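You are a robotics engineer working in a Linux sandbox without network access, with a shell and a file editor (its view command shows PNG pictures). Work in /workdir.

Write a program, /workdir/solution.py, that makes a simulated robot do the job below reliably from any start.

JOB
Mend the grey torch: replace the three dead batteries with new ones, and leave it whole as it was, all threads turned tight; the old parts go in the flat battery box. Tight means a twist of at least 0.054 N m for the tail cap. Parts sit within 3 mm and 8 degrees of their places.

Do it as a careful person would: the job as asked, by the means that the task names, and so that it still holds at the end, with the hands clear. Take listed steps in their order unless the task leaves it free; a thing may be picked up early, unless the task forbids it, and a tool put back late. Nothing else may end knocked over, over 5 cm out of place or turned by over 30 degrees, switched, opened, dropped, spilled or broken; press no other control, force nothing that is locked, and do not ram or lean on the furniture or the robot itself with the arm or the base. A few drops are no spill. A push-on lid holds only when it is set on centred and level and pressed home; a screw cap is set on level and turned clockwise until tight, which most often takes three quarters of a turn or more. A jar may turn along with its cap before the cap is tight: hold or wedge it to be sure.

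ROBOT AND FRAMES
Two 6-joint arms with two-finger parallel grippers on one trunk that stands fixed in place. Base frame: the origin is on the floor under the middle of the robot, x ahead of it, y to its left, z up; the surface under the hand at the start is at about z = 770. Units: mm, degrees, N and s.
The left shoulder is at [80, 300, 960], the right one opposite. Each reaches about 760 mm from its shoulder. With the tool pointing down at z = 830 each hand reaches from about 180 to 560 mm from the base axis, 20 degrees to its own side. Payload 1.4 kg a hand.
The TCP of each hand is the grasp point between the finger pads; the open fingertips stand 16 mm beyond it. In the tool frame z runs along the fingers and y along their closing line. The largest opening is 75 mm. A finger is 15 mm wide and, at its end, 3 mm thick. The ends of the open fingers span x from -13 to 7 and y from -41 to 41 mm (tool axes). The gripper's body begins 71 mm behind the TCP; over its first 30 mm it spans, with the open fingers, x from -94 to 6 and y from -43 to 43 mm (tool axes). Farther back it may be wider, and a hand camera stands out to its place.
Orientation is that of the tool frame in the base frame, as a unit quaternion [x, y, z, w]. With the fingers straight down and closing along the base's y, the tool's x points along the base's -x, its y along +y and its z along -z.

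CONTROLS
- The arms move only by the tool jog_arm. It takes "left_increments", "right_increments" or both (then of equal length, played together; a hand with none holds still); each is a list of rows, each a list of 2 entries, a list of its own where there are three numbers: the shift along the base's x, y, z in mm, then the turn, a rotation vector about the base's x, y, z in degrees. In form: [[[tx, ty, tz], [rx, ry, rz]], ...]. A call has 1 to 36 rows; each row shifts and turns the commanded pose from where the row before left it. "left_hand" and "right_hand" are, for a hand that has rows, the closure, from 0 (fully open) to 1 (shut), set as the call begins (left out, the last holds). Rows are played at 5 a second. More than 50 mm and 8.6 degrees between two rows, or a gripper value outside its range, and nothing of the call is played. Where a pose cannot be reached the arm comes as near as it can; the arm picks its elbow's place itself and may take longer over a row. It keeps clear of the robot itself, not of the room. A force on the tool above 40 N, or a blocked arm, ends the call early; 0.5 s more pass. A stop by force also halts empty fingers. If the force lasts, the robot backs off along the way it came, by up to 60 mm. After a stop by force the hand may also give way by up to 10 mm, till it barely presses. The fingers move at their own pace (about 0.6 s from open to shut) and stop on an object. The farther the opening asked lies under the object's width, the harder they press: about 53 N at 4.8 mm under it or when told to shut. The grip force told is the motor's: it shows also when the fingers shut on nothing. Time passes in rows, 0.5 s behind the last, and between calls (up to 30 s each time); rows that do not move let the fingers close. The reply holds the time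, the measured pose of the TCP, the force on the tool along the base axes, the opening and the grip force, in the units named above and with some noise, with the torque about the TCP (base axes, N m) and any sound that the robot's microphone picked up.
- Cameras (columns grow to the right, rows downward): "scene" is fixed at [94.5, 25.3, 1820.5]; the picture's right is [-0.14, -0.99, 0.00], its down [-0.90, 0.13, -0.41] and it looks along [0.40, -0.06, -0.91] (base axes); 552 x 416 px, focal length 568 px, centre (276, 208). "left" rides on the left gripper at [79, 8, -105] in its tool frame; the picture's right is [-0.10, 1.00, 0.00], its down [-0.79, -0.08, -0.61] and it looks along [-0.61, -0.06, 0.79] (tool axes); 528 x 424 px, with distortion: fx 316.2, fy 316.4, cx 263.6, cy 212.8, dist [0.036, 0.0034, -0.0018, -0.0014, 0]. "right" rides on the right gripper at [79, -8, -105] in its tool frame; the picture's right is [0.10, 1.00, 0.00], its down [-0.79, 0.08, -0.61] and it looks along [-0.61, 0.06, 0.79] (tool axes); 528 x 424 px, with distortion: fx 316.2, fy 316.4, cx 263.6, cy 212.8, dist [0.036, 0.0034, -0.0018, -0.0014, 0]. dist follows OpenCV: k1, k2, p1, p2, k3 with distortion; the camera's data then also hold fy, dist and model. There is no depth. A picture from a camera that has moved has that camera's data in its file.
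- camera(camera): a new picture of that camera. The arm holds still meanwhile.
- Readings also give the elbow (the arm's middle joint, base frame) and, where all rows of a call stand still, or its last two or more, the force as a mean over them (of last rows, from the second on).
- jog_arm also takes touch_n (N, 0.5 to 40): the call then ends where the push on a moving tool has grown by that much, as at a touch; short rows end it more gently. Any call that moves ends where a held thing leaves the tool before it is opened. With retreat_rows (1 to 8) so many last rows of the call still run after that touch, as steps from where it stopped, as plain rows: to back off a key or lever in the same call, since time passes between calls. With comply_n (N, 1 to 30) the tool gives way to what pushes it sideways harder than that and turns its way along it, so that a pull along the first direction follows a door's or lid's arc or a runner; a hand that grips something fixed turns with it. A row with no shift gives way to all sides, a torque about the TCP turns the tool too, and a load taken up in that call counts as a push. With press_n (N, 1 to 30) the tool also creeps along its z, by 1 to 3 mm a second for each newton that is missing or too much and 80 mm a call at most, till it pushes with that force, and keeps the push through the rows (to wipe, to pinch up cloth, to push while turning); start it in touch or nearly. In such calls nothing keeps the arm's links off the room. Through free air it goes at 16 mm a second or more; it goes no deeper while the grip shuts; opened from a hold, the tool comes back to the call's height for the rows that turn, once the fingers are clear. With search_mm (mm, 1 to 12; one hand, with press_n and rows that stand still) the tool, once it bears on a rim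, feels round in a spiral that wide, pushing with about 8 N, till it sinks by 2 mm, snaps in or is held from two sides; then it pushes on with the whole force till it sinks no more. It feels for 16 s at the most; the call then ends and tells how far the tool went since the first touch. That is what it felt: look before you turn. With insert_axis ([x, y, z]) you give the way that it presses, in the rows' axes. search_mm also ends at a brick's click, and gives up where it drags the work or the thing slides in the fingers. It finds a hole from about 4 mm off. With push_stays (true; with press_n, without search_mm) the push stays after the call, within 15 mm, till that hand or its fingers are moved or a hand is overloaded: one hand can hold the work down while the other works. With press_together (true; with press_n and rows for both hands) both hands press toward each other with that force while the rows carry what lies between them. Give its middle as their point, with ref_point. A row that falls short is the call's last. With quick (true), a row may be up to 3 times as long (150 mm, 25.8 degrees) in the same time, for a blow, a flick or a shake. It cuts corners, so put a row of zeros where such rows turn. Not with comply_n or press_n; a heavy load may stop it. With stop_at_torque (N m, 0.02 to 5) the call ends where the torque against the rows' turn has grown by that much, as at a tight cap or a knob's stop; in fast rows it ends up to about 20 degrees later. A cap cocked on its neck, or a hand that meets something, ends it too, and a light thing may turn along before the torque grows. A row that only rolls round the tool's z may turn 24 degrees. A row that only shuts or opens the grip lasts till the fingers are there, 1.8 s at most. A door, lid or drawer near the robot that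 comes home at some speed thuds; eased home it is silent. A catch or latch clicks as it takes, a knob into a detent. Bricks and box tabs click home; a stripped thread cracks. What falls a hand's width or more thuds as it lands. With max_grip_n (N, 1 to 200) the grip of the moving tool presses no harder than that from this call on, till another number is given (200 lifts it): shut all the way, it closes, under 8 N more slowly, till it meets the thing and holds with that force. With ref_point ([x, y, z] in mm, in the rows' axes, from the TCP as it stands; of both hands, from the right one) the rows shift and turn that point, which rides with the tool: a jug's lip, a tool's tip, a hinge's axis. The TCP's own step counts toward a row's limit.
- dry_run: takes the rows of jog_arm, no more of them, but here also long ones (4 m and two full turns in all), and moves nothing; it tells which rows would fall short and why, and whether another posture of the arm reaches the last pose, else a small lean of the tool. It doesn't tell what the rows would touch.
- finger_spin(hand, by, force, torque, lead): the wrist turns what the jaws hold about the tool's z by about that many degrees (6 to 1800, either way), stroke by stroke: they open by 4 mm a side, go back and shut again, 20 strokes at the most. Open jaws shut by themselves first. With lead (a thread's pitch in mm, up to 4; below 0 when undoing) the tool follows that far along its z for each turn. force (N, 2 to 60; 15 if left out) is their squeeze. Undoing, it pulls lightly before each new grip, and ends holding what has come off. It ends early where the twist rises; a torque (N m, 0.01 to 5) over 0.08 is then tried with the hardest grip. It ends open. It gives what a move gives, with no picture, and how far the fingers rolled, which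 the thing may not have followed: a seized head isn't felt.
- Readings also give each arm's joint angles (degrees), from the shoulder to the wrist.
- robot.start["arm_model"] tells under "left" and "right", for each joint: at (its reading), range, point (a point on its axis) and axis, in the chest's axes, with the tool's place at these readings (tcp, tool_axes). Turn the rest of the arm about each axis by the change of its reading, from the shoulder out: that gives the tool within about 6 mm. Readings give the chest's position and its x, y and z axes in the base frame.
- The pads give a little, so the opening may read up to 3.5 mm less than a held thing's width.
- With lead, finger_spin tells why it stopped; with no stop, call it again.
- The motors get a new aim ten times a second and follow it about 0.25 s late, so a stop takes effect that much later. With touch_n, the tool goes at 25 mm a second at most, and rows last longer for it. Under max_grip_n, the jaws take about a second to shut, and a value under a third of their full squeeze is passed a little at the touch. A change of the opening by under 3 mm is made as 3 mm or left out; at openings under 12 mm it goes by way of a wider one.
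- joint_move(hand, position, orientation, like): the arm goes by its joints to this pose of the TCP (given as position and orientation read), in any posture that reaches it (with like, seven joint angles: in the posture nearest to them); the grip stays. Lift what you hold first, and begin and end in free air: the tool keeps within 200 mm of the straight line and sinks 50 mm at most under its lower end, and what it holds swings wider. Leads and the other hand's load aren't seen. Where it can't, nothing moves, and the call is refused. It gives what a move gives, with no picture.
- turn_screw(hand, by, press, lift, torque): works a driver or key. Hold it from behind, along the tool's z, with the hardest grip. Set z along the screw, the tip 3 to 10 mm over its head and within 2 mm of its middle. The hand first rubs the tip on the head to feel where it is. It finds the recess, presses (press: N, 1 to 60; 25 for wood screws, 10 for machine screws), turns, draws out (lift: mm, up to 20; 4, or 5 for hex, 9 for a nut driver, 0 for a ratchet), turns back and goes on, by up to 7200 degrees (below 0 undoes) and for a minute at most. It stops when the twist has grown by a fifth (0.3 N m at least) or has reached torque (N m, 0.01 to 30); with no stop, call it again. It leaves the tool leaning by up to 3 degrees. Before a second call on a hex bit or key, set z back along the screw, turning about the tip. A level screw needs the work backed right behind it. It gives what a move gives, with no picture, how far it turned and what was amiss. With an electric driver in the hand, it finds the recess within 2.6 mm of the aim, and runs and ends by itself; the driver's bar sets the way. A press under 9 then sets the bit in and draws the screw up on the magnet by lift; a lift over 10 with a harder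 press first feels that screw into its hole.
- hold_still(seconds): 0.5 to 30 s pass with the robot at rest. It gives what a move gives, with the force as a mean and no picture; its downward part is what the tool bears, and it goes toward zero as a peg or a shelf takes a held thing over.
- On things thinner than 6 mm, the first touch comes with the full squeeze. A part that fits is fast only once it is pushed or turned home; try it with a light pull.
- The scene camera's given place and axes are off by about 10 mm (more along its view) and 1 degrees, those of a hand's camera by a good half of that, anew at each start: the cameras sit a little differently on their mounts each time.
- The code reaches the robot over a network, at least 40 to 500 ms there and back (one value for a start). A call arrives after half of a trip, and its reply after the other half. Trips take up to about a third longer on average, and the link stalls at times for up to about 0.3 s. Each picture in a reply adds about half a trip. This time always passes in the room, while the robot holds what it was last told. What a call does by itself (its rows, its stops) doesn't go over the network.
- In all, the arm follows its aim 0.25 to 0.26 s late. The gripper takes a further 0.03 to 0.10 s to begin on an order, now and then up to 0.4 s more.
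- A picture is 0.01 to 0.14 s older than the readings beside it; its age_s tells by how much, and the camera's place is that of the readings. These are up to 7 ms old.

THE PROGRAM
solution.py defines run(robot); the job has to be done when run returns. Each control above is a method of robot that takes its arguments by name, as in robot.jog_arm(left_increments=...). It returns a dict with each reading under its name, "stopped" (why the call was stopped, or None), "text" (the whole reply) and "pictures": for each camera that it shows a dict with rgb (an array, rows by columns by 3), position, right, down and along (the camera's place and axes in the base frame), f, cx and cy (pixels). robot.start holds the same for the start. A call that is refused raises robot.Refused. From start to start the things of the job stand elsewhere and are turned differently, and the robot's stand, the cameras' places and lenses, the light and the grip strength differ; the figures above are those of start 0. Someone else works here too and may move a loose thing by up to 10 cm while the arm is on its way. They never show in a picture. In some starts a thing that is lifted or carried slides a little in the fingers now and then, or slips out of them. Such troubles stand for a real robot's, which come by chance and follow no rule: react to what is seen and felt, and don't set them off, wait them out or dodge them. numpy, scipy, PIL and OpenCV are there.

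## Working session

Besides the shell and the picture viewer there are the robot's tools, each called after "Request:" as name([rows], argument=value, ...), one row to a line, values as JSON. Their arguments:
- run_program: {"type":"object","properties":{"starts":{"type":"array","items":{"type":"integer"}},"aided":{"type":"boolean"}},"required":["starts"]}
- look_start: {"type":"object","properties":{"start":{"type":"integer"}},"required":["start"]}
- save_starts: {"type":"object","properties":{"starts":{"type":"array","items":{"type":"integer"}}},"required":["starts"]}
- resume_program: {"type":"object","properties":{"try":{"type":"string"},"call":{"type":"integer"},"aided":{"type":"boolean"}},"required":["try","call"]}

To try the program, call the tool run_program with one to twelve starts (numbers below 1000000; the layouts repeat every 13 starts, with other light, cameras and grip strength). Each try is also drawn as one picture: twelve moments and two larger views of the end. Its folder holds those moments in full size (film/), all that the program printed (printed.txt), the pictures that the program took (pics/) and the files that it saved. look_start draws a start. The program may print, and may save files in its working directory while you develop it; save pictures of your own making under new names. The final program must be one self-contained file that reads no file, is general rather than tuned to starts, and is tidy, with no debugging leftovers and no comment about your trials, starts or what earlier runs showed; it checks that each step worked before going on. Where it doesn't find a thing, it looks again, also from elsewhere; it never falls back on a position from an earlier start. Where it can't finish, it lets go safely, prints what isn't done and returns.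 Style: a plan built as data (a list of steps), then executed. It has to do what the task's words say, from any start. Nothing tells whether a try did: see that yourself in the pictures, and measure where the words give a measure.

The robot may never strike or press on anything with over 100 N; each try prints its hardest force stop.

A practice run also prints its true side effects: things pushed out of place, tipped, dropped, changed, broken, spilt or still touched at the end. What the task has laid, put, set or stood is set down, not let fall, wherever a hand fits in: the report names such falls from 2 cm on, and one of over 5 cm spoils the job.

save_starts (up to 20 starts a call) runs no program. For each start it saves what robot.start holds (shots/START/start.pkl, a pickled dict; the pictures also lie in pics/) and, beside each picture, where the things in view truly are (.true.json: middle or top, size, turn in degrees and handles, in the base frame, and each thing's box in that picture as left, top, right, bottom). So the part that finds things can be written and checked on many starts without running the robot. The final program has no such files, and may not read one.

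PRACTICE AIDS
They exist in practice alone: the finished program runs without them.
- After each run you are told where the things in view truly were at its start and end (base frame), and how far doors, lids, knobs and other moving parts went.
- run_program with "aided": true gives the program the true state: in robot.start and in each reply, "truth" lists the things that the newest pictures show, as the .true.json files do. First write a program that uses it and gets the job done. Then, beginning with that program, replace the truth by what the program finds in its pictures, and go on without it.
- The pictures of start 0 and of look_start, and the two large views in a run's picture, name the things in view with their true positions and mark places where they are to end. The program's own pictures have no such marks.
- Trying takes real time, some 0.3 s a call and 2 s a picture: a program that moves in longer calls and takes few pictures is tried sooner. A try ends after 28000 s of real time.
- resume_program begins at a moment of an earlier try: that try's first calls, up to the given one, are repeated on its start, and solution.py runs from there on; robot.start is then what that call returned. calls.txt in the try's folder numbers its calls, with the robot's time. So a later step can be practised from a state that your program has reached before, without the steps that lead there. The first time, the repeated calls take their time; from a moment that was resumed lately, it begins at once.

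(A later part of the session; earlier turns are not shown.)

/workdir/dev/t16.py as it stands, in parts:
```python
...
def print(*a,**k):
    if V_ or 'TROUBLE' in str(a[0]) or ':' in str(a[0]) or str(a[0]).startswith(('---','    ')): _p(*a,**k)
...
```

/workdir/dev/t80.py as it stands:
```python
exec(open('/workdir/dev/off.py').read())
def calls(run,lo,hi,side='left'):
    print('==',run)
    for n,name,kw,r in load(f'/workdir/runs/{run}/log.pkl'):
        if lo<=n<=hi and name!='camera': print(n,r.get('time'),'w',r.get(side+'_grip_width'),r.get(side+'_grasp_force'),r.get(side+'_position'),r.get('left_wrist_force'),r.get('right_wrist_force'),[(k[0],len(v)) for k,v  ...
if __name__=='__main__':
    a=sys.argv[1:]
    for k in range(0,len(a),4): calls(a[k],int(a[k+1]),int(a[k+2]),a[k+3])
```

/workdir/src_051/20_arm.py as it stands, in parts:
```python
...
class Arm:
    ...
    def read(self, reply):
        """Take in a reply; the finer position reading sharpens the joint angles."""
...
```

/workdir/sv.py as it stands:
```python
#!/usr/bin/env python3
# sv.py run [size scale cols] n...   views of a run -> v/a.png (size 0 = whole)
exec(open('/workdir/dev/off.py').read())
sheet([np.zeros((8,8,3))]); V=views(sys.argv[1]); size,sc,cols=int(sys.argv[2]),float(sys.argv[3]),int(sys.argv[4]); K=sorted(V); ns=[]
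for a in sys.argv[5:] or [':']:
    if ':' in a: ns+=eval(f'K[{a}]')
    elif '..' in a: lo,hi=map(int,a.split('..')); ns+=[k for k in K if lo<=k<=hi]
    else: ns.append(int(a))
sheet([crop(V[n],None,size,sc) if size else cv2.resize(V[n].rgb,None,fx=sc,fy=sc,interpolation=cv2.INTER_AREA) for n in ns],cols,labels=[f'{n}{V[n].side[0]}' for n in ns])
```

```bash
cd /workdir; sed -n '/mark.*put in new cell 1/,/mark.*put in new cell 3/p' runs/051_start85/log.txt | cut -c1-190 | grep -v "^  choose\|^  feel" | head -150
```

```text
== mark 407 t=702 put in new cell 1 16:07 345 MB
  measure 408 r carrier [ 0.  0.  0.  0.  0. -0.] 1.0 turn 0+-5 err 2
  askew [107.77 132.23]
  measure 411 r carrier [ 0.2 -0.5  0.   0.  -0.  -0. ] 1.0 turn 0+-5 err 0
  measure 414 l carrier [ 0.  -0.1  1.3  0.1  0.3 -0.3] 0.82 turn 0+-4 err 0
  measure 416 l carrier [-0.2 -0.3  0.2 -1.9 -1.1 -1.2] 0.8 turn -2+-4 err 4
  measure 419 l carrier [ 0.1  0.6  0.1 -0.  -0.6  0.5] 0.8 turn 0+-4 err 3
  grip 420 carrier 19.8
  measure 428 l carrier [-3.8 -2.4  3.8 -3.9  1.7 -3.5] 0.24 turn -5+-12 err 9
  measure 431 r carrier [ 1.8  2.6 -3.3  9.2 -1.8  3.6] 0.75 turn 10+-10 err -1
  measure 433 r carrier [-0.3 -0.1  0.3 -0.2 -0.1  0.5] 0.71 turn 0+-7 err -1
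  measure 435 r carrier [ 0.2 -0.1 -0.5 -1.7  1.2 -2.4] 0.52 turn -2+-3 err 0
  grip 442 carrier 53.1
  measure 446 r carrier [ 0.2  0.1 -0.5 -0.  -0.  -0. ] 1.0 turn 0+-6 err 0
  askew [  7.9 112.1]
  measure 451 r carrier [ 0.4 -0.6 -0.3  2.2  1.2  0.3] 1.0 turn -2+-3 err 5
  measure 454 l carrier [-0.1  0.4 -0.5 -3.9 -2.9 -1.9] 0.73 turn 5+-4 err -1
  measure 457 l carrier [ 0.1 -0.4  0.6 -2.2 -1.1 -0.4] 0.59 turn 2+-4 err -6
  ring [0.05 0.78]
  ring [0.01 0.57]
  grip 469 dead cell 8.6
  ! 471 jog_arm stopped in row 5 (left hand): the held thing left the tool; the commanded pose is now the measured one ['stopped in row 5 (left hand): the held thing left the tool; the comma
pull out dead cell 2: stopped in row 5 (left hand): the held thing left the tool; the commanded pose is now the measured one
  TROUBLE 471 ['carry_out', 'pull_cell', 'comes_free', 'press', 'play']
  measure 476 r carrier [ 0.3 -0.6 -0.4  3.9  2.9  1.9] 1.0 turn -5+-2 err 2
  askew [  7.9 112.1]
  measure 480 r carrier [-0.1  0.2  0.1  0.   0.   0. ] 1.0 turn 0+-3 err 1
  measure 483 l carrier [ 0.4  0.3  0.4 -4.2 -2.3 -1.9] 0.65 turn 5+-6 err -4
  measure 488 l carrier [-0.4 -0.2 -0.5 -2.2 -1.2 -0.3] 0.45 turn 2+-9 err -8
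  ring [0.55 0.13]
  ring [ 0.42 -0.03]
  grip 500 dead cell 8.6
  ! 502 jog_arm stopped in row 5 (left hand): the held thing left the tool; the commanded pose is now the measured one ['stopped in row 5 (left hand): the held thing left the tool; the comma
pull out dead cell 2: stopped in row 5 (left hand): the held thing left the tool; the commanded pose is now the measured one
  TROUBLE 502 ['carry_out', 'pull_cell', 'comes_free', 'press', 'play']
  measure 507 r carrier [ 0.3 -1.  -0.3  6.5  3.3  2. ] 1.0 turn -8+-2 err 1
  askew [  7.9 112.1]
  measure 512 r carrier [-0.4  0.6  0.3  0.   0.   0. ] 1.0 turn 0+-2 err 2
  measure 515 l carrier [-0.1  0.5 -0.5 -4.1 -2.9 -1.3] 0.71 turn 5+-5 err -2
  measure 518 l carrier [-0.2 -0.6  0.1  0.  -0.1  0.4] 0.51 turn 0+-5 err -4
  ring [0.77 0.1 ]
  ring [ 0.72 -0.03]
  grip 528 dead cell 9.0
  ! 530 jog_arm stopped in row 5 (left hand): the held thing left the tool; the commanded pose is now the measured one ['stopped in row 5 (left hand): the held thing left the tool; the comma
pull out dead cell 2: stopped in row 5 (left hand): the held thing left the tool; the commanded pose is now the measured one
  TROUBLE 530 ['carry_out', 'pull_cell', 'comes_free', 'press', 'play']
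  measure 537 r carrier [-0.3 -0.6  0.  -5.  -0.8 -0.2] 1.0 turn -5+-3 err 1
  measure 548 r carrier [ -1.1  14.5  -0.1 -20.    0.3  -1. ] 0.27 turn -20+-19 err 42
  measure 552 l carrier [ 0.2  5.7 -3.4 37.5  0.3  1.5] 0.55 turn 38+-21 err 6
  measure 555 l carrier [ 1.4  0.5 -2.5  7.5  0.7  0.4] 0.64 turn 8+-6 err -1
  measure 560 l carrier [-0.3 -0.7 -0.3 -0.   0.3  0.1] 0.59 turn 0+-4 err -1
  unsettled 570 [ 2.24 -2.04 -1.64 -0.06 -0.16 -0.11]
  grip 571 carrier 21.4
  measure 575 l carrier [-0.6 -0.4  0.8  6.6  1.9  3.4] 0.58 turn 8+-7 err -9
  measure 578 r carrier [-3.4  2.   0.5 -2.4  0.2 -1.9] 0.37 turn -2+-4 err -8
  measure 581 r carrier [ 4.3  2.   0.9 -2.2 -0.9 -0.9] 0.34 turn -2+-5 err -5
  measure 584 r carrier [-2.7 -1.7 -1.6 -6.9 -3.6 -0.1] 0.31 turn -8+-11 err 5
  grip 586 carrier 52.8
  measure 590 r carrier [-0.2  0.4  0.2  2.2  1.   0.7] 1.0 turn 2+-11 err 0
  askew [123.11   3.11]
  measure 594 r carrier [-0.1  0.2  0.1  0.   0.   0. ] 1.0 turn 0+-10 err 2
  measure 597 l carrier [-1.1 -0.8 -1.3 -2.1 -1.2 -0.8] 0.48 turn -2+-8 err 4
  measure 599 l carrier [ 0.2 -0.5  0.3 -2.3 -0.7 -0.6] 0.45 turn -2+-5 err 7
  ring [-0.01  0.82]
  ring [0.09 0.4 ]
  grip 614 dead cell 9.3
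  pull 616 7 3.3 9.0
  pull 617 10 46.2 9.0
  measure 620 l dead cell [ 1.3  0.4  0.9 -0.   0.5 -0.4] 1.01
== mark 620 t=1004 pull out dead cell 2 16:18 345 MB
  measure 622 l dead cell [ 0.7  0.2  0.1 -0.  -0.1 -0.2] 1.19
  measure 633 l dead cell [-3.5 -2.6 -0.8 -0.   0.4  0.4] 1.04
== mark 633 t=1024 lay dead cell 2 aside 16:19 345 MB
  measure 636 l new cell [ 0.9  1.9 -0.8 -0.  -0.   0. ] 0.33
  measure 638 l new cell [-0.2 -0.8 -2.3  0.   0.  -0. ] 0.74
  measure 640 l new cell [ 1.2  1.3 -0.1  0.1  0.   0. ] 1.33
  grip 643 new cell 9.6
  measure 646 l new cell [-0.2  0.4 -0.2  0.9  0.2 -0. ] 1.46
  measure 653 l new cell [-1.2 -1.1 -1.1  0.3  0.1  0.7] 1.48
== mark 653 t=1058 fetch new cell 2 16:20 345 MB
  measure 654 r carrier [1.3 0.7 0.7 4.6 1.6 1.3] 1.0 turn 5+-4 err 2
  askew [3.11]
  measure 658 l new cell [ 2.4  0.5 -0.7  0.1  0.  -0.7] 1.41
  measure 660 l new cell [-0.1  0.3  0.3  0.3  0.1  0.2] 1.37
  measure 662 l new cell [0.1 0.6 0.4 0.3 0.1 0. ] 1.32
  grip 666 new cell 9.0
  measure 668 l new cell [ 0.2 -0.2 -0.  -0.9 -0.2  0.1] 1.12
  measure 670 r carrier [-0.1  0.2  0.1  0.   0.   0. ] 1.0 turn 0+-5 err 4
  measure 672 l carrier [-1.3 -0.3 -3.3  0.2 -0.5 -0.4] 0.47 turn 0+-4 err 1
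  measure 675 l carrier [ 0.3 -1.3  2.1 -4.8 -1.2 -0.7] 0.34 turn -5+-5 err 5
  measure 679 l new cell [ 0.  -0.1  0.2 -0.2 -0.3  0.6] 1.05
  measure 679 l carrier [ 0.1  0.3 -0.1 -2.3 -0.3 -1.1] 0.72 turn -2+-5 err 9
  measure 679 r new cell [-0.1 -0.7 -0.5  0.5  1.4 -2.4] 0.99
  measure 679 r carrier [0.9 1.3 1.2 6.9 2.  2.1] 1.0 turn 8+-7 err 2
  both [ -7.9 -13.1   5. ] [ -6.9 -13.2   4.9] [ -7.3 -11.4   2.7] [ -6.7 -13.1   3.7]
  ring [ 0.6  -0.03]
  proud 713 [  0.1   0.2 -18.9   0.8   0.2  21.1] 1.12 [1.2, 1.5]
  ring [ 0.71 -0.02]
  push 721 3.4000000000000004 [  0.1   2.1 -10.8]
  push 722 8.5 [-0.2  2.7 -8.9]
  push 723 17 [-1.1  3.6 -4.2]
  measure 727 r carrier [0.5 0.6 2.  4.8 1.1 0.9] 1.0 turn 5+-6 err -4
  proud 727 [ -0.8   0.3 -18.8  -0.4   0.3  21.2] 1.45 [1.2, 1.2]
  ring [ 0.77 -0.01]
== mark 727 t=1153 put in new cell 2 16:24 345 MB
  measure 728 r carrier [0. 0. 0. 0. 0. 0.] 1.0 turn 0+-7 err -4
  askew [128.11]
  measure 732 r carrier [-0.2  0.2  0.  -0.   0.  -0. ] 1.0 turn 0+-7 err -5
  measure 735 l carrier [-0.1  0.3 -1.8 -0.2 -0.4  0.6] 0.72 turn 0+-7 err -5
  measure 738 l carrier [ 0.1 -0.7  1.8 -9.3 -8.3 -8.3] 0.89 turn -15+-11 err 10
  measure 741 l carrier [ 0.1  1.  -0.2  4.8  4.4  3.8] 0.86 turn 8+-4 err 1
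  grip 743 carrier 19.8
  measure 750 l carrier [-0.2 -0.   0.4 -2.5 -0.3  0.1] 1.06 turn 2+-15 err 3
  measure 753 r carrier [ 2.1  0.1 -0.3  4.8  1.   1.4] 0.22 turn -5+-17 err 7
  measure 755 r carrier [-0.4 -0.  -0.4  0.3 -1.1 -3.1] 0.33 turn 0+-15 err 5
  measure 757 r carrier [-0.5 -0.   0.5  4.5  1.5  4.5] 0.36 turn -5+-15 err 15
  grip 762 carrier 52.8
  measure 766 r carrier [ 0.   0.  -0.5  2.5  0.2  0.2] 1.0 turn -2+-14 err 17
  askew [3.79]
  measure 773 r carrier [-0.  -0.   0.  14.2 10.1  1.3] 1.0 turn 18+-19 err -2
  measure 776 l carrier [-2.3  0.3 -2.3 -0.1  0.1  0.6] 0.31 turn 0+-8 err -3
  measure 779 l carrier [ 0.1 -0.5 -0.3 -0.  -0.   0.4] 0.43 turn 0+-3 err -3
  ring [0.01 0.54]
  ring [-0.03  0.24]
  grip 790 dead cell 9.0
  pull 792 7 3.8 9.0
  pull 793 10 49.0 9.0
  measure 796 l dead cell [ 1.8  1.5  0.3 -0.1  0.2 -0.2] 0.11
== mark 796 t=1278 pull out dead cell 3 16:28 345 MB
  measure 799 l dead cell [ 0.8 -0.1  0.1  0.   0.   0. ] -0.02
  measure 807 l dead cell [-1.2  0.4 -0.1 -0.  -0.  -0. ] -0.03
lay dead cell 3 aside: the dead cell is not where it should be
  TROUBLE 807 ['carry_out', 'put_down', 'set_down', 'measure']
  spot dead cell [0.65, 0.65, 0.55, 0.55] [(array([393.,  88., 772.]), 1.07), (array([393.,  88., 772.]), 1.06), (array([364., 163., 772.]), 0.98), (array([364., 163., 772.]), 0.97)]
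== mark 819 t=1317 lay dead cell 3 aside 16:29 345 MB
  measure 822 l new cell [ 0.9 -2.5 -1.8  0.  -0.  -0. ] 0.45
  measure 824 l new cell [ 0.8  1.  -0.5  0.   0.   0. ] 0.61
  measure 826 l new cell [ 2.1  2.9 -0.5  0.   0.  -0. ] 1.33
  grip 829 new cell 9.3
  measure 832 l new cell [-0.4  0.5 -0.2  0.8  0.3 -0. ] 1.53
  measure 841 l new cell [ 1.8  0.4 -1.5  0.3  0.1  0.1] 1.49
== mark 841 t=1353 fetch new cell 3 16:31 345 MB
  measure 842 r carrier [ 2.2 -0.7  2.5 -2.3 -0.8 -1.1] 1.0 turn -2+-4 err -1
  askew [11.21]
  measure 846 l new cell [ 1.1 -0.2 -0.6  0.   0.   0.1] 1.43
  measure 848 l new cell [ 0.2 -0.   0.3  0.3  0.1 -0. ] 1.4
  measure 850 l new cell [ 0.2  0.   0.1  0.1  0.1 -0.2] 1.31
  grip 853 new cell 9.0
  measure 855 l new cell [-0.  -0.4  0.  -0.7 -0.3  0.1] 1.14
  measure 857 r carrier [-0.2  0.2  0.1 -0.  -0.  -0. ] 1.0 turn 0+-3 err -1
```

```bash
cd /workdir && sed -n '/def pull_cell/,/def feel_in/p' src/70_job.py
```

```text
    def pull_cell(self, cell):
        def poses(where, _, share):
            return [where @ seat @ inv(facing(FROM_SLOT.grip(share)))]

        left, carrier, slot = self.left, self.carrier, self.present_slot("red")
        seat = self.seats[slot]
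        choice = self.meet(carrier, poses, "pull a cell", self.slot_down(slot))
        left.jaws(FROM_SLOT.opening + 12)
        view = self.close_in(left, carrier, lambda: back(poses(carrier.at, *choice)[0], 9), 1, (45, 0))
        side_view, own_seat = self.right.look(), self.right.at @ carrier.grip @ seat
        plus = plus_end(carrier.at @ seat, view) + plus_end(own_seat, side_view, in_slot=True)
        if abs(plus) < 0.2:
            raise Trouble("it cannot be seen which way round a dead cell lies")
        if plus < 0:
            self.seats[slot] = seat @ END_OVER_END
        left.jaws(FROM_SLOT.opening)
        left.go(poses(carrier.at, *choice)[0], 1, pace=3)
        self.right.look()  #D
        self.push(4)
        self.grip(left, cell, FROM_SLOT)
        self.right.look()  #D
        grip = inv(left.at) @ carrier.at @ self.seats[slot]
        if not self.comes_free((7, 10, 13, 16, 20, 25)):
            raise Trouble("a dead cell sticks in the carrier")
        self.note_loose(cell, grip)
        self.note_slot(slot, None)
        self.check_grip(left)

    def fetch_cell(self, cell):
        if cell.shape is RACKED_SHAPE:
            self.pick(self.left, cell, BY_TOP)
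            cell.shape = FRESH_SHAPE
        self.put_down(self.left)

    def lean_along(self, path, force, point):
        """Move the left hand while a point in its frame keeps pushing on the work."""
        left = self.left
        left.play([command + left.strain(q, force, carry(left.forward(q), point))
                   for command, q in zip(left.leading(path), path)], 2)

    def touch_down(self, site, edge, across, dip):
        """Lower an edge of the left hand's load, a pose in its tool, onto a site, a pose on the
        right hand's load. Their z axes point outward, and their x axes to the wall."""
        for _ in range(4):
            for height, within in (4, 0.8), (-1, None):
                goal = dipped(self.right.load.at @ site, [across, 0, height], dip)
                self.left.go(goal @ inv(edge), within, pace=3)
            print("  down", TAP.n, self.place_in(site, edge).round(1))  #D
            if norm((self.place_in(site, edge)[:2] - [across, 0]) / [2.5, 1.5]) < 1:
                return

    def feel_in(self, site, edge, stages):
```

```bash
cd /workdir && ./sv.py 051_start85 200 1.5 5 457..535 && python3 dev/t80.py 051_start85 463 473 left 051_start85 497 503 left 051_start85 524 533 left 051_start85 524 533 right| cut -c1-170; grep -h -A3 "grip .* dead cell" runs/051_start8*/log.txt | grep -v "measure\|mark\|choose\|^--\|box\|TROUBLE\|pull out" | cut -c1-40 | tr '\n' ' ' | sed 's/  grip/\n grip/g' | grep "pull\|!"
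```

```text
== 051_start85
463 789.9 w 15.0 0.3 [303.8, 57.9, 948.4] [0.7, 3.2, 3.7] [3.5, -0.6, -2.4] [('l', 5)]  
464 790.9 w 14.7 0.0 [302.0, 56.6, 948.3] [1.4, 1.6, -0.4] [4.3, -0.7, -2.9] [('l', 2)]  
465 791.9 w 15.0 0.0 [301.9, 56.4, 948.3] [1.0, 1.3, 0.0] [3.6, 0.7, -1.9] [('l', 2)]  
466 793.0 w 15.0 0.1 [301.1, 56.0, 948.6] [0.4, -0.2, -0.9] [3.5, 0.1, -1.8] [('l', 2)]  
468 794.8 w 14.7 0.2 [301.3, 56.0, 948.5] [0.4, 2.1, 1.3] [3.0, -1.2, -2.7] [('l', 5), ('r', 5)]  
469 796.1 w 8.6 50.9 [301.3, 55.9, 948.5] [-0.8, 3.0, 1.4] [2.3, -2.6, -2.4] [('l', 2)] 200 
471 797.7 w 0.0 39.6 [299.1, 56.4, 948.6] [2.7, -0.4, -0.1] [-0.1, 0.5, 0.2] [('l', 5), ('r', 5)]  
472 798.6 w 0.0 39.1 [299.2, 56.5, 948.4] [-0.4, -0.5, 0.3] [0.8, 0.3, 0.0] []  
473 799.4 w 0.0 39.4 [299.2, 56.5, 948.4] [0.0, -0.6, -0.1] [0.2, 0.7, -0.2] []  
== 051_start85
497 827.5 w 15.0 0.3 [389.8, 81.2, 911.8] [1.1, 1.8, 0.1] [2.2, 0.4, -1.9] [('l', 2)]  
499 829.4 w 15.0 0.1 [389.7, 81.3, 911.5] [-0.1, 3.0, 1.5] [1.1, -1.8, -3.1] [('l', 5), ('r', 5)]  
500 830.6 w 8.6 50.8 [389.8, 81.2, 911.6] [0.4, 3.4, 1.3] [0.5, -2.0, -1.9] [('l', 2)] 200 
502 832.3 w 0.0 39.0 [389.5, 84.4, 912.0] [1.9, -0.7, -2.5] [0.4, 0.5, 0.8] [('l', 5), ('r', 5)]  
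503 833.1 w 0.0 39.1 [389.4, 84.3, 911.8] [-0.2, 0.2, 0.2] [-0.9, -0.5, -1.3] []  
== 051_start85
524 863.6 w 15.0 0.1 [289.5, 94.3, 922.0] [0.2, 3.4, 1.2] [2.2, -1.3, -0.6] [('l', 2)]  
525 864.7 w 15.0 0.4 [289.3, 94.1, 922.1] [0.2, 3.8, 0.6] [1.5, -1.5, -0.8] [('l', 2)]  
527 866.5 w 15.0 0.1 [289.4, 94.4, 921.8] [-4.2, 2.1, 2.8] [3.4, -1.8, -2.6] [('l', 5), ('r', 5)]  
528 867.8 w 9.0 51.0 [289.6, 94.0, 922.4] [-1.6, 2.8, 1.8] [3.7, -3.1, -1.7] [('l', 2)] 200 
530 869.7 w 0.0 39.5 [287.2, 94.6, 922.0] [2.1, -0.2, -0.6] [0.4, -0.3, 1.5] [('l', 5), ('r', 5)]  
531 870.5 w 0.0 39.1 [287.2, 94.6, 921.8] [0.0, -1.1, -0.5] [-0.3, 0.1, -0.2] []  
532 871.4 w 0.0 39.5 [287.2, 94.6, 921.8] [0.1, 1.0, -0.2] [-0.4, -0.1, -0.4] []  
533 872.6 w 0.0 39.4 [287.2, 94.6, 921.9] [0.3, -0.5, -0.3] [2.8, 0.6, -0.9] [('l', 3), ('r', 3)]  
== 051_start85
524 863.6 w 52.8 44.1 [310.5, 73.8, 921.9] [0.2, 3.4, 1.2] [2.2, -1.3, -0.6] [('l', 2)]  
525 864.7 w 52.8 43.9 [310.5, 73.7, 921.9] [0.2, 3.8, 0.6] [1.5, -1.5, -0.8] [('l', 2)]  
527 866.5 w 52.8 44.5 [309.8, 73.8, 922.4] [-4.2, 2.1, 2.8] [3.4, -1.8, -2.6] [('l', 5), ('r', 5)]  
528 867.8 w 52.8 44.5 [309.9, 73.8, 921.7] [-1.6, 2.8, 1.8] [3.7, -3.1, -1.7] [('l', 2)] 200 
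530 869.7 w 52.8 44.0 [321.7, 64.7, 909.6] [2.1, -0.2, -0.6] [0.4, -0.3, 1.5] [('l', 5), ('r', 5)]  
531 870.5 w 52.8 43.8 [321.8, 64.7, 909.8] [0.0, -1.1, -0.5] [-0.3, 0.1, -0.2] []  
532 871.4 w 52.8 44.3 [321.8, 64.7, 909.8] [0.1, 1.0, -0.2] [-0.4, -0.1, -0.4] []  
533 872.6 w 52.8 44.1 [321.7, 65.0, 910.1] [0.3, -0.5, -0.3] [2.8, 0.6, -0.9] [('l', 3), ('r', 3)]  
 grip 300 dead cell 9.0   pull 302 7 4.6 9.0   pull 303 10 42.6 9.0 
 grip 482 dead cell 9.0   pull 484 7 2.2 9.0   pull 485 10 9.1 9.0   pull 486 13 44.3 9.0 
 grip 677 dead cell 9.0   pull 679 7 4.3 9.0   pull 680 10 35.0 9.0 
 grip 311 dead cell 8.8   pull 313 7 4.9 8.8   pull 314 10 42.2 8.8 
 grip 483 dead cell 9.0   pull 485 7 2.8 9.0   pull 486 10 40.4 9.0 
 grip 664 dead cell 8.8   pull 666 7 3.5 8.8   pull 667 10 49.1 8.8 
 grip 374 dead cell 8.6   pull 376 7 5.2 8.4 
 grip 409 dead cell 8.9   pull 411 7 2.7 8.9   pull 412 10 37.7 8.9 
 grip 606 dead cell 8.9   pull 608 7 2.7 8.9   pull 609 10 32.2 8.9 
 grip 805 dead cell 8.9   pull 807 7 4.4 8.9   pull 808 10 38.4 8.9 
 grip 351 dead cell 8.8   pull 353 7 4.2 8.8   pull 354 10 43.1 8.8 
 grip 563 dead cell 8.8   pull 565 7 2.8 8.8   pull 566 10 26.7 8.8 
 grip 835 dead cell 8.8   pull 837 7 4.2 8.8   pull 838 10 42.5 8.8 
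 grip 302 dead cell 9.0   pull 304 7 5.3 9.0   pull 305 10 52.6 9.0 
 grip 614 dead cell 9.3   pull 616 7 3.3 9.0   pull 617 10 46.2 9.0 
 grip 790 dead cell 9.0   pull 792 7 3.8 9.0   pull 793 10 49.0 9.0 
 grip 329 dead cell 9.0   pull 331 7 2.3 9.0   pull 332 10 29.5 8.7 
 grip 513 dead cell 9.0   pull 515 7 3.2 9.0   pull 516 10 27.3 9.0 
 grip 693 dead cell 9.0   pull 695 7 2.8 9.0   pull 696 10 28.8 9.0 
 grip 303 dead cell 8.8   pull 305 7 2.5 8.8   pull 306 10 35.7 8.8 
 grip 486 dead cell 8.8   pull 488 7 4.3 8.8   pull 489 10 38.9 8.8 
 grip 691 dead cell 8.8   pull 693 7 3.9 8.8   pull 694 10 32.9 8.8 
 grip 308 dead cell 9.2   pull 310 7 4.8 9.2   pull 311 10 58.2 9.2 
 grip 505 dead cell 8.8   pull 507 7 3.8 8.8   pull 508 10 48.0 8.8 
 grip 758 dead cell 9.2   pull 760 7 3.9 9.2   pull 761 10 49.4 9.2 
 grip 302 dead cell 9.1   pull 304 7 3.2 9.1   pull 305 10 42.9 9.1 
 grip 490 dead cell 9.0   pull 492 7 4.9 9.0   pull 493 10 48.4 9.0 
 grip 672 dead cell 8.8   pull 674 7 4.2 8.8   pull 675 10 7.9 8.8   pull 676 13 61.7 8.8 
```

View /workdir/v/a.png

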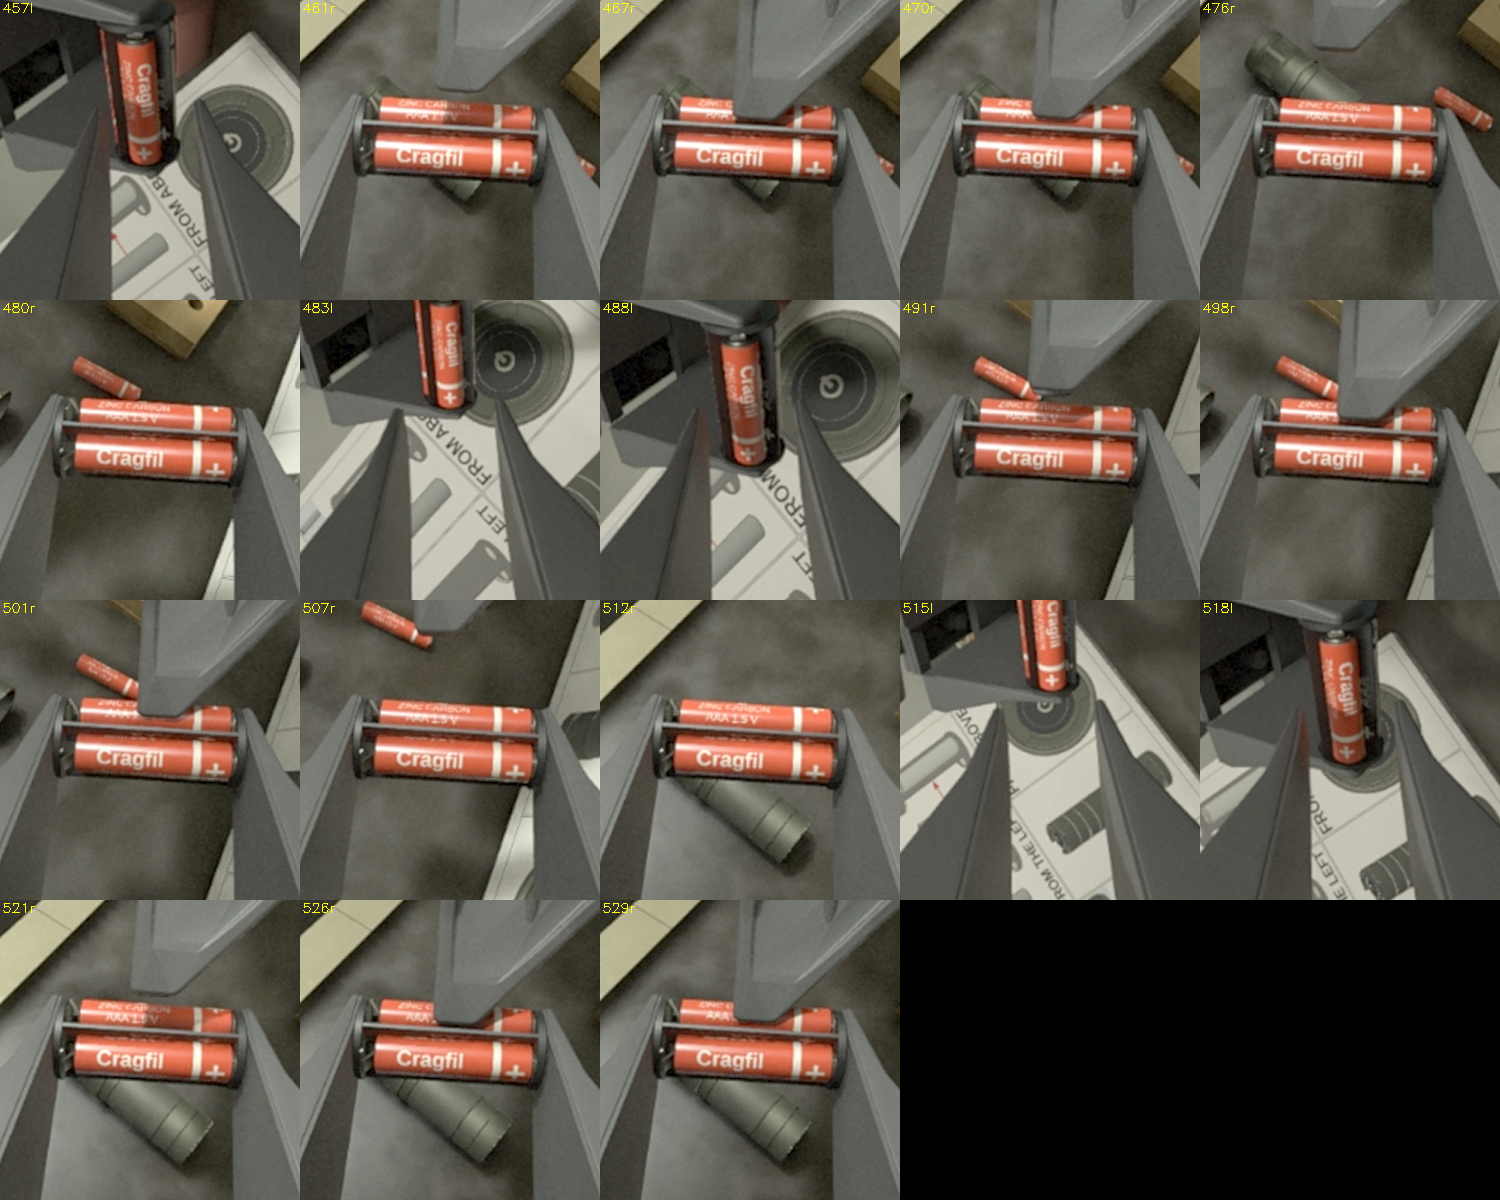

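```bash
cd /workdir; cat > dev/t99.py <<'EOF'
import re,glob,numpy as np
rows=[]
for f in sorted(glob.glob('/workdir/runs/05[01]_*/log.txt')+glob.glob('/workdir/runs/049_*/log.txt')):
    L=open(f).read().split('\n')
    for i,l in enumerate(L):
        if 'choose pull a cell' in l:
            ms=[];res=None;w=None
            for m in L[i+1:i+22]:
                g=re.match(r'  measure \d+ (\w) carrier .* turn (-?\d+)\+-(\d+) err (-?\d+)',m)
                if g and w is None: ms.append((g[1],int(g[2]),int(g[3]),int(g[4])))
                g=re.match(r'  grip \d+ dead cell ([\d.]+)',m)
                if g and w is None: w=float(g[1])
                if 'TROUBLE' in m: res='slip' if w else 'other';break
                if 'mark' in m: res='ok';break
            if len(ms)==3 and res in('ok','slip'): rows.append((f.split('/')[-2],ms,w,res))
for r in rows:
    if r[3]=='slip' or r[2]<8.75: print(r)
e=np.array([[m[3] for m in r[1]] for r in rows]); t=np.array([[m[1] for m in r[1]] for r in rows]); d=np.array([[m[2] for m in r[1]] for r in rows])
print(len(rows),'mean',e.mean(0).round(1),'rms',np.sqrt((e**2).mean(0)).round(1),'doubt',d.mean(0).round(1))
for a in (0,.25,.5,.75,1): print(a,np.sqrt(((a*e[:,0]+(1-a)*e[:,2])**2).mean()).round(2))
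w=np.array([r[2] for r in rows]); 
for lo,hi in((0,3),(3,6),(6,9),(9,40)):
    k=(abs(e[:,2])>=lo)&(abs(e[:,2])<hi); print(lo,hi,k.sum(),w[k].mean().round(2),sum(r[3]=='slip' for r,kk in zip(rows,k) if kk))
print([ (int(x),int(y),r[2]) for x,y,r in zip(e[:,0],e[:,2],rows) if abs(y)>=7])
EOF
python3 dev/t99.py; cat src/55_things.py; sed -n '/^def fit_turn/,/^def wide_contact/p' src/45_shapes.py
```

```text
('049_start53', [('r', -8, 3, 0), ('l', 2, 4, -1), ('l', 2, 4, -3)], 8.8, 'slip')
('049_start54', [('r', 0, 3, 0), ('l', 2, 6, -2), ('l', 2, 9, -6)], 8.7, 'slip')
('049_start60', [('r', 2, 3, -3), ('l', -5, 4, 1), ('l', -5, 4, 4)], 8.7, 'ok')
('049_start60', [('r', 0, 3, 2), ('l', 5, 4, -4), ('l', 2, 7, -6)], 8.4, 'slip')
('049_start64', [('r', 0, 3, -2), ('l', 2, 3, -4), ('l', 5, 6, -8)], 8.4, 'slip')
('049_start64', [('r', 0, 4, 1), ('l', 0, 4, 2), ('l', -8, 5, 8)], 8.6, 'slip')
('050_start69', [('r', 8, 4, -6), ('l', -5, 4, 2), ('l', 5, 8, -6)], 8.7, 'ok')
('050_start77', [('r', 5, 5, -6), ('l', -5, 5, -1), ('l', 10, 8, -10)], 8.5, 'ok')
('051_start83', [('r', 5, 3, -3), ('l', -5, 2, 3), ('l', -2, 3, 6)], 8.6, 'slip')
('051_start85', [('r', -2, 3, 5), ('l', 5, 4, -1), ('l', 2, 4, -6)], 8.6, 'slip')
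('051_start85', [('r', 0, 3, 1), ('l', 5, 6, -4), ('l', 2, 9, -8)], 8.6, 'slip')
('051_start85', [('r', 0, 2, 2), ('l', 5, 5, -2), ('l', 0, 5, -4)], 9.0, 'slip')
('051_start87', [('r', -2, 3, 4), ('l', 5, 4, 1), ('l', 0, 4, 0)], 8.8, 'slip')
87 mean [-0.3  0.1 -0.6] rms [3.5 2.9 4.8] doubt [3.7 4.3 5. ]
0 4.76
0.25 3.6
0.5 2.83
0.75 2.81
1 3.54
0 3 27 8.94 1
3 6 35 8.95 2
6 9 20 8.81 7
9 40 5 8.98 0
[(-1, -13, 9.0), (-2, -8, 8.4), (1, 8, 8.6), (0, -11, 9.0), (-6, -10, 8.5), (-4, -8, 8.8), (1, 7, 8.9), (1, -8, 8.6), (2, 7, 9.3), (-4, 9, 9.2), (2, -7, 8.8), (0, 9, 9.2)]
# ---------------------------------------------------------------- the things of the job

class Thing:
    """A loose part. Its z axis points to the torch's tail, or to a cell's plus end.

    likeness tells how to spot it. It is always set down so that the arm taker can lift it
    again with the grasp usual."""

    def __init__(self, name, shape, likeness, taker, usual):
        self.name, self.shape, self.likeness = name, shape, likeness
        self.taker, self.usual = taker, usual
        self.place = None                  # its pose, while it rests
        self.holder = self.grasp = None    # the arm that holds it, and how
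        self.grip = None                   # its pose in that arm's tool,
        self.sighted = None                # and the same as the other hand last saw it
        self.doubt = 360                   # how far it may be turned about its axis unseen
        self.spills = False                # whether its z axis must never point down

    @property
    def at(self):
        return self.place if self.holder is None else self.holder.at @ self.sighted

    def seen_at(self, where):
        self.place = where
        if self.holder is not None:
            self.sighted = inv(self.holder.at) @ where

    def squared(self):
        """Its grip, centred and squared as the fingers make it."""
        axis = self.grip[:3, 2]
        axis = axis * (EY if abs(axis[1]) > 0.7 else 1 - EY)
        return frame(self.grip[:3, 3] * (1 - EY), axis, self.grip[:3, 0])

    def pass_to(self, arm):
        """Note that an arm, or none, holds it from now on."""
        self.place = self.at
        if self.holder is not None:
            self.holder.load = None
        self.holder = arm
        if arm is not None:
            arm.load, arm.held_width, self.grip = self, arm.width, inv(arm.at) @ self.place
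            self.grip = self.sighted = self.squared()
        self.doubt = np.hypot(self.doubt, 12)


class Grasp:
    """A way to hold a round thing, at any turn about its axis.

    The point of the axis at the height along lies depth beyond the TCP. At a pitch of 0 the
    axis points along the tool's x, and at 90 to the wrist; pitches holds the ranges allowed."""

    def __init__(self, along, depth, pitches, opening, width, force, within=0.8):
        self.along, self.depth, self.pitches = along, depth, np.array(pitches, float)
        self.opening, self.width, self.force, self.within = opening, width, force, within

    def pitch(self, share):
        index, rest = np.divmod(np.minimum(share, 0.999) * len(self.pitches), 1)
        low, high = self.pitches[np.int_(index)].T
        return low + rest * (high - low)

    def grip(self, share):
        """The thing's pose in the tool; share (0 to 1) picks one of the pitches."""
        return back(frame([-0.4, 0, self.depth], heading(0, -self.pitch(share)), EY), self.along)


class EndGrasp(Grasp):
    """A grasp with a finger on each end."""

    def grip(self, share):
        return frame([-1.5, 0, self.depth], heading(self.pitch(share)), EZ)


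class EitherWay(Grasp):
    """A grasp for a thing whose ends are alike: along counts toward the camera's side."""

    def grip(self, share):
        return back(super().grip(share), -2 * self.along * (self.pitch(share) > 90))


def twirl(degrees):
    return spin(np.multiply.outer(degrees, EZ))


def placed(x, y, z, bearing, elevation):
    """A round thing's pose, given by its place and the heading of its axis."""
    place = np.stack(np.broadcast_arrays(x, y, z), -1)
    return frame(place, heading(bearing, elevation), heading(bearing + 90))


def aim(where, grip, swivel):
    """The tool's pose for a grip on a round thing. The swivel about the thing's axis is
    counted from where the fingers point down or, at an upright thing, ahead."""
    around = frame(where[..., :3, 3], where[..., :3, 2],
                   np.where(np.abs(where[..., 2:3, 2]) > 0.95, EX, -EZ))
    return around @ twirl(swivel - azimuth(grip[..., 2, :3] + 0.2 * grip[..., 0, :3])) @ inv(grip)


def facing(grip):
    """The same grip on a round thing, but with its x axis toward the wrist."""
    return frame(grip[..., :3, 3], grip[..., :3, 2], -EZ)


def raised(a, height):
    return pose(np.multiply.outer(height, EZ)) @ a


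END_OVER_END = spin(180 * EX)
BY_TAIL = Grasp(43, 0, [(40, 95)], 56, 27.5, 45, within=1)
BY_BARREL = Grasp(10, 7, [(-8, -8)], 50, 27.5, 50, within=1)
BY_CAP = Grasp(3.5, TIP, [(90, 90)], 46, 27.5, 30)
FOR_RIGHTING = Grasp(0, 9, [(42, 50), (130, 138)], 46, 27.5, 30)
BY_ENDS = EndGrasp(0, 7, [(90, 90), (-90, -90)], 72, 52.8, 45)
BY_WAIST = Grasp(6, 6.5, [(180, 180)], 42, 20.5, 45, within=1)
FOR_TURNING = EitherWay(6, 6.5, [(0, 0), (180, 180)], 42, 20.5, 45, within=1)
BY_TOP = Grasp(8, 13.5, [(25, 37), (143, 155)], 28, 9.4, 30)
BY_MIDDLE = Grasp(-7, 13.6, [(0, 0), (180, 180)], 24, 9, 50)
BY_NEAR_END = EitherWay(12, 13.5, [(20, 30), (200, 210)], 24, 9.4, 30)
BY_FAR_END = EitherWay(-12, 13.5, [(12, 26), (192, 206)], 24, 9.4, 30)
FROM_SLOT = Grasp(0, 15, [(0, 0), (180, 180)], 15, 8.6, 200)
UPRIGHT = (BY_TAIL, BY_CAP)                # the grasps for things that stand


def fit_turn(shape, guess, doubt, view):
    """By how much the carrier is turned about its axis from a guess that has some doubt.
    Returns that turn, the doubt that is left, and the shift across the line of sight."""
    square = frame(guess[:3, 3], guess[:3, 2], view.camera[:3, 3] - guess[:3, 3])
    tones = max((stripes(shape, square @ spin(slope * EX), view) for slope in range(-6, 7, 2)),
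                key=lambda tones: np.nansum((tones[5:] - tones[:-5]) ** 2))
    turns, shifts = np.arange(-180, 180, 2.5), np.arange(-6, 6.1, 0.25)
    labels = cross_section(shape, turns + azimuth((inv(square) @ guess)[:3, 0]),
                           carry(inv(square), view.camera[:3, 3])[0])
    odds = match_stripes(labels, tones) - ((shifts / 2.5) ** 2 + (turns[:, None] / doubt) ** 2) / 2
    odds = np.exp(odds - odds.max())
    best = odds.sum(1).argmax()
    doubt = np.sqrt(np.average(wrap(turns - turns[best], 120) ** 2, weights=odds.sum(1)))
    return turns[best], doubt, shifts[odds[best].argmax()] * square[:3, 1]


PAINTS = {"red": [6.0, -3, -3], "white": [0.0, 2, 6], "on wood": [-4.5, 0, 8]}
FIN = np.array([11.5, 1.0, 49])
SLOTS = (0, 120, 240)
SEAT = 6.6
SPRUNG = 1.7                               # by how much its spring shifts a cell toward plus
PLUS_FACE = frame(21.3 * EZ, EX, EZ)       # on a cell
CARRIER_END = 26.2
FRONT_RIM = pose([12, 0, -CARRIER_END])    # on the carrier
MOUTH = 38.0                               # from the middle of the torch to its open end
SPIGOT = np.array([12.5, 0, -3.8])          # a point on the lip of the cap's threaded ring
BARREL = [(0, 0, 16, -54, -21, "olive"), (0, 0, 14.1, -21, MOUTH, "olive")]
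GROOVES = [(15.3, -20.5, "line"), (14.1, -14, "line"), (14.1, 17, "line"), (14.1, 27.2, "line")]
BODY_SHAPE = Shape(*BARREL, rings=GROOVES + [(12.4, MOUTH, None)])
TORCH_SHAPE = Shape(BARREL[0], (0, 0, 14.1, -21, 52.5, "olive"),
                    rings=GROOVES + [(14.1, 37.3, "line"), (10.5, 52.5, None), (2.8, 52.5, "white")])
CAP_SHAPE = Shape((0, 0, 14.1, 0, 14.5, "olive"), (0, 0, SPIGOT[0], SPIGOT[2], 0, None),
                  rings=[(10.5, 14.5, None), (2.8, 14.5, "white")])
DEAD_SHAPE = Shape((0, 0, 5.2, -22, 21.3, "red"))
FRESH_SHAPE = Shape((0, 0, 5.2, -22, 21.3, "white"), rings=[(5.1, 21.3, None), (5.2, 11.8, "line")])
RACKED_SHAPE = Shape((0, 0, 5.2, -6, 21.3, None), rings=FRESH_SHAPE.rings)
FILLED_HOLE = Shape((0, 0, 5.2, -6, 21.3, "on wood"))


def carrier_shape(paints):
    discs = [(0, 0, 12, -CARRIER_END, -24.2, None), (0, 0, 12, 24.2, CARRIER_END, None)]
    cells = [(*SEAT * heading(slot)[:2], 5.2, -21.5, 21.5, paint)
             for slot, paint in zip(SLOTS, paints) if paint]
    return Shape(*discs, *cells, fins=[slot + 60 for slot in SLOTS])
```

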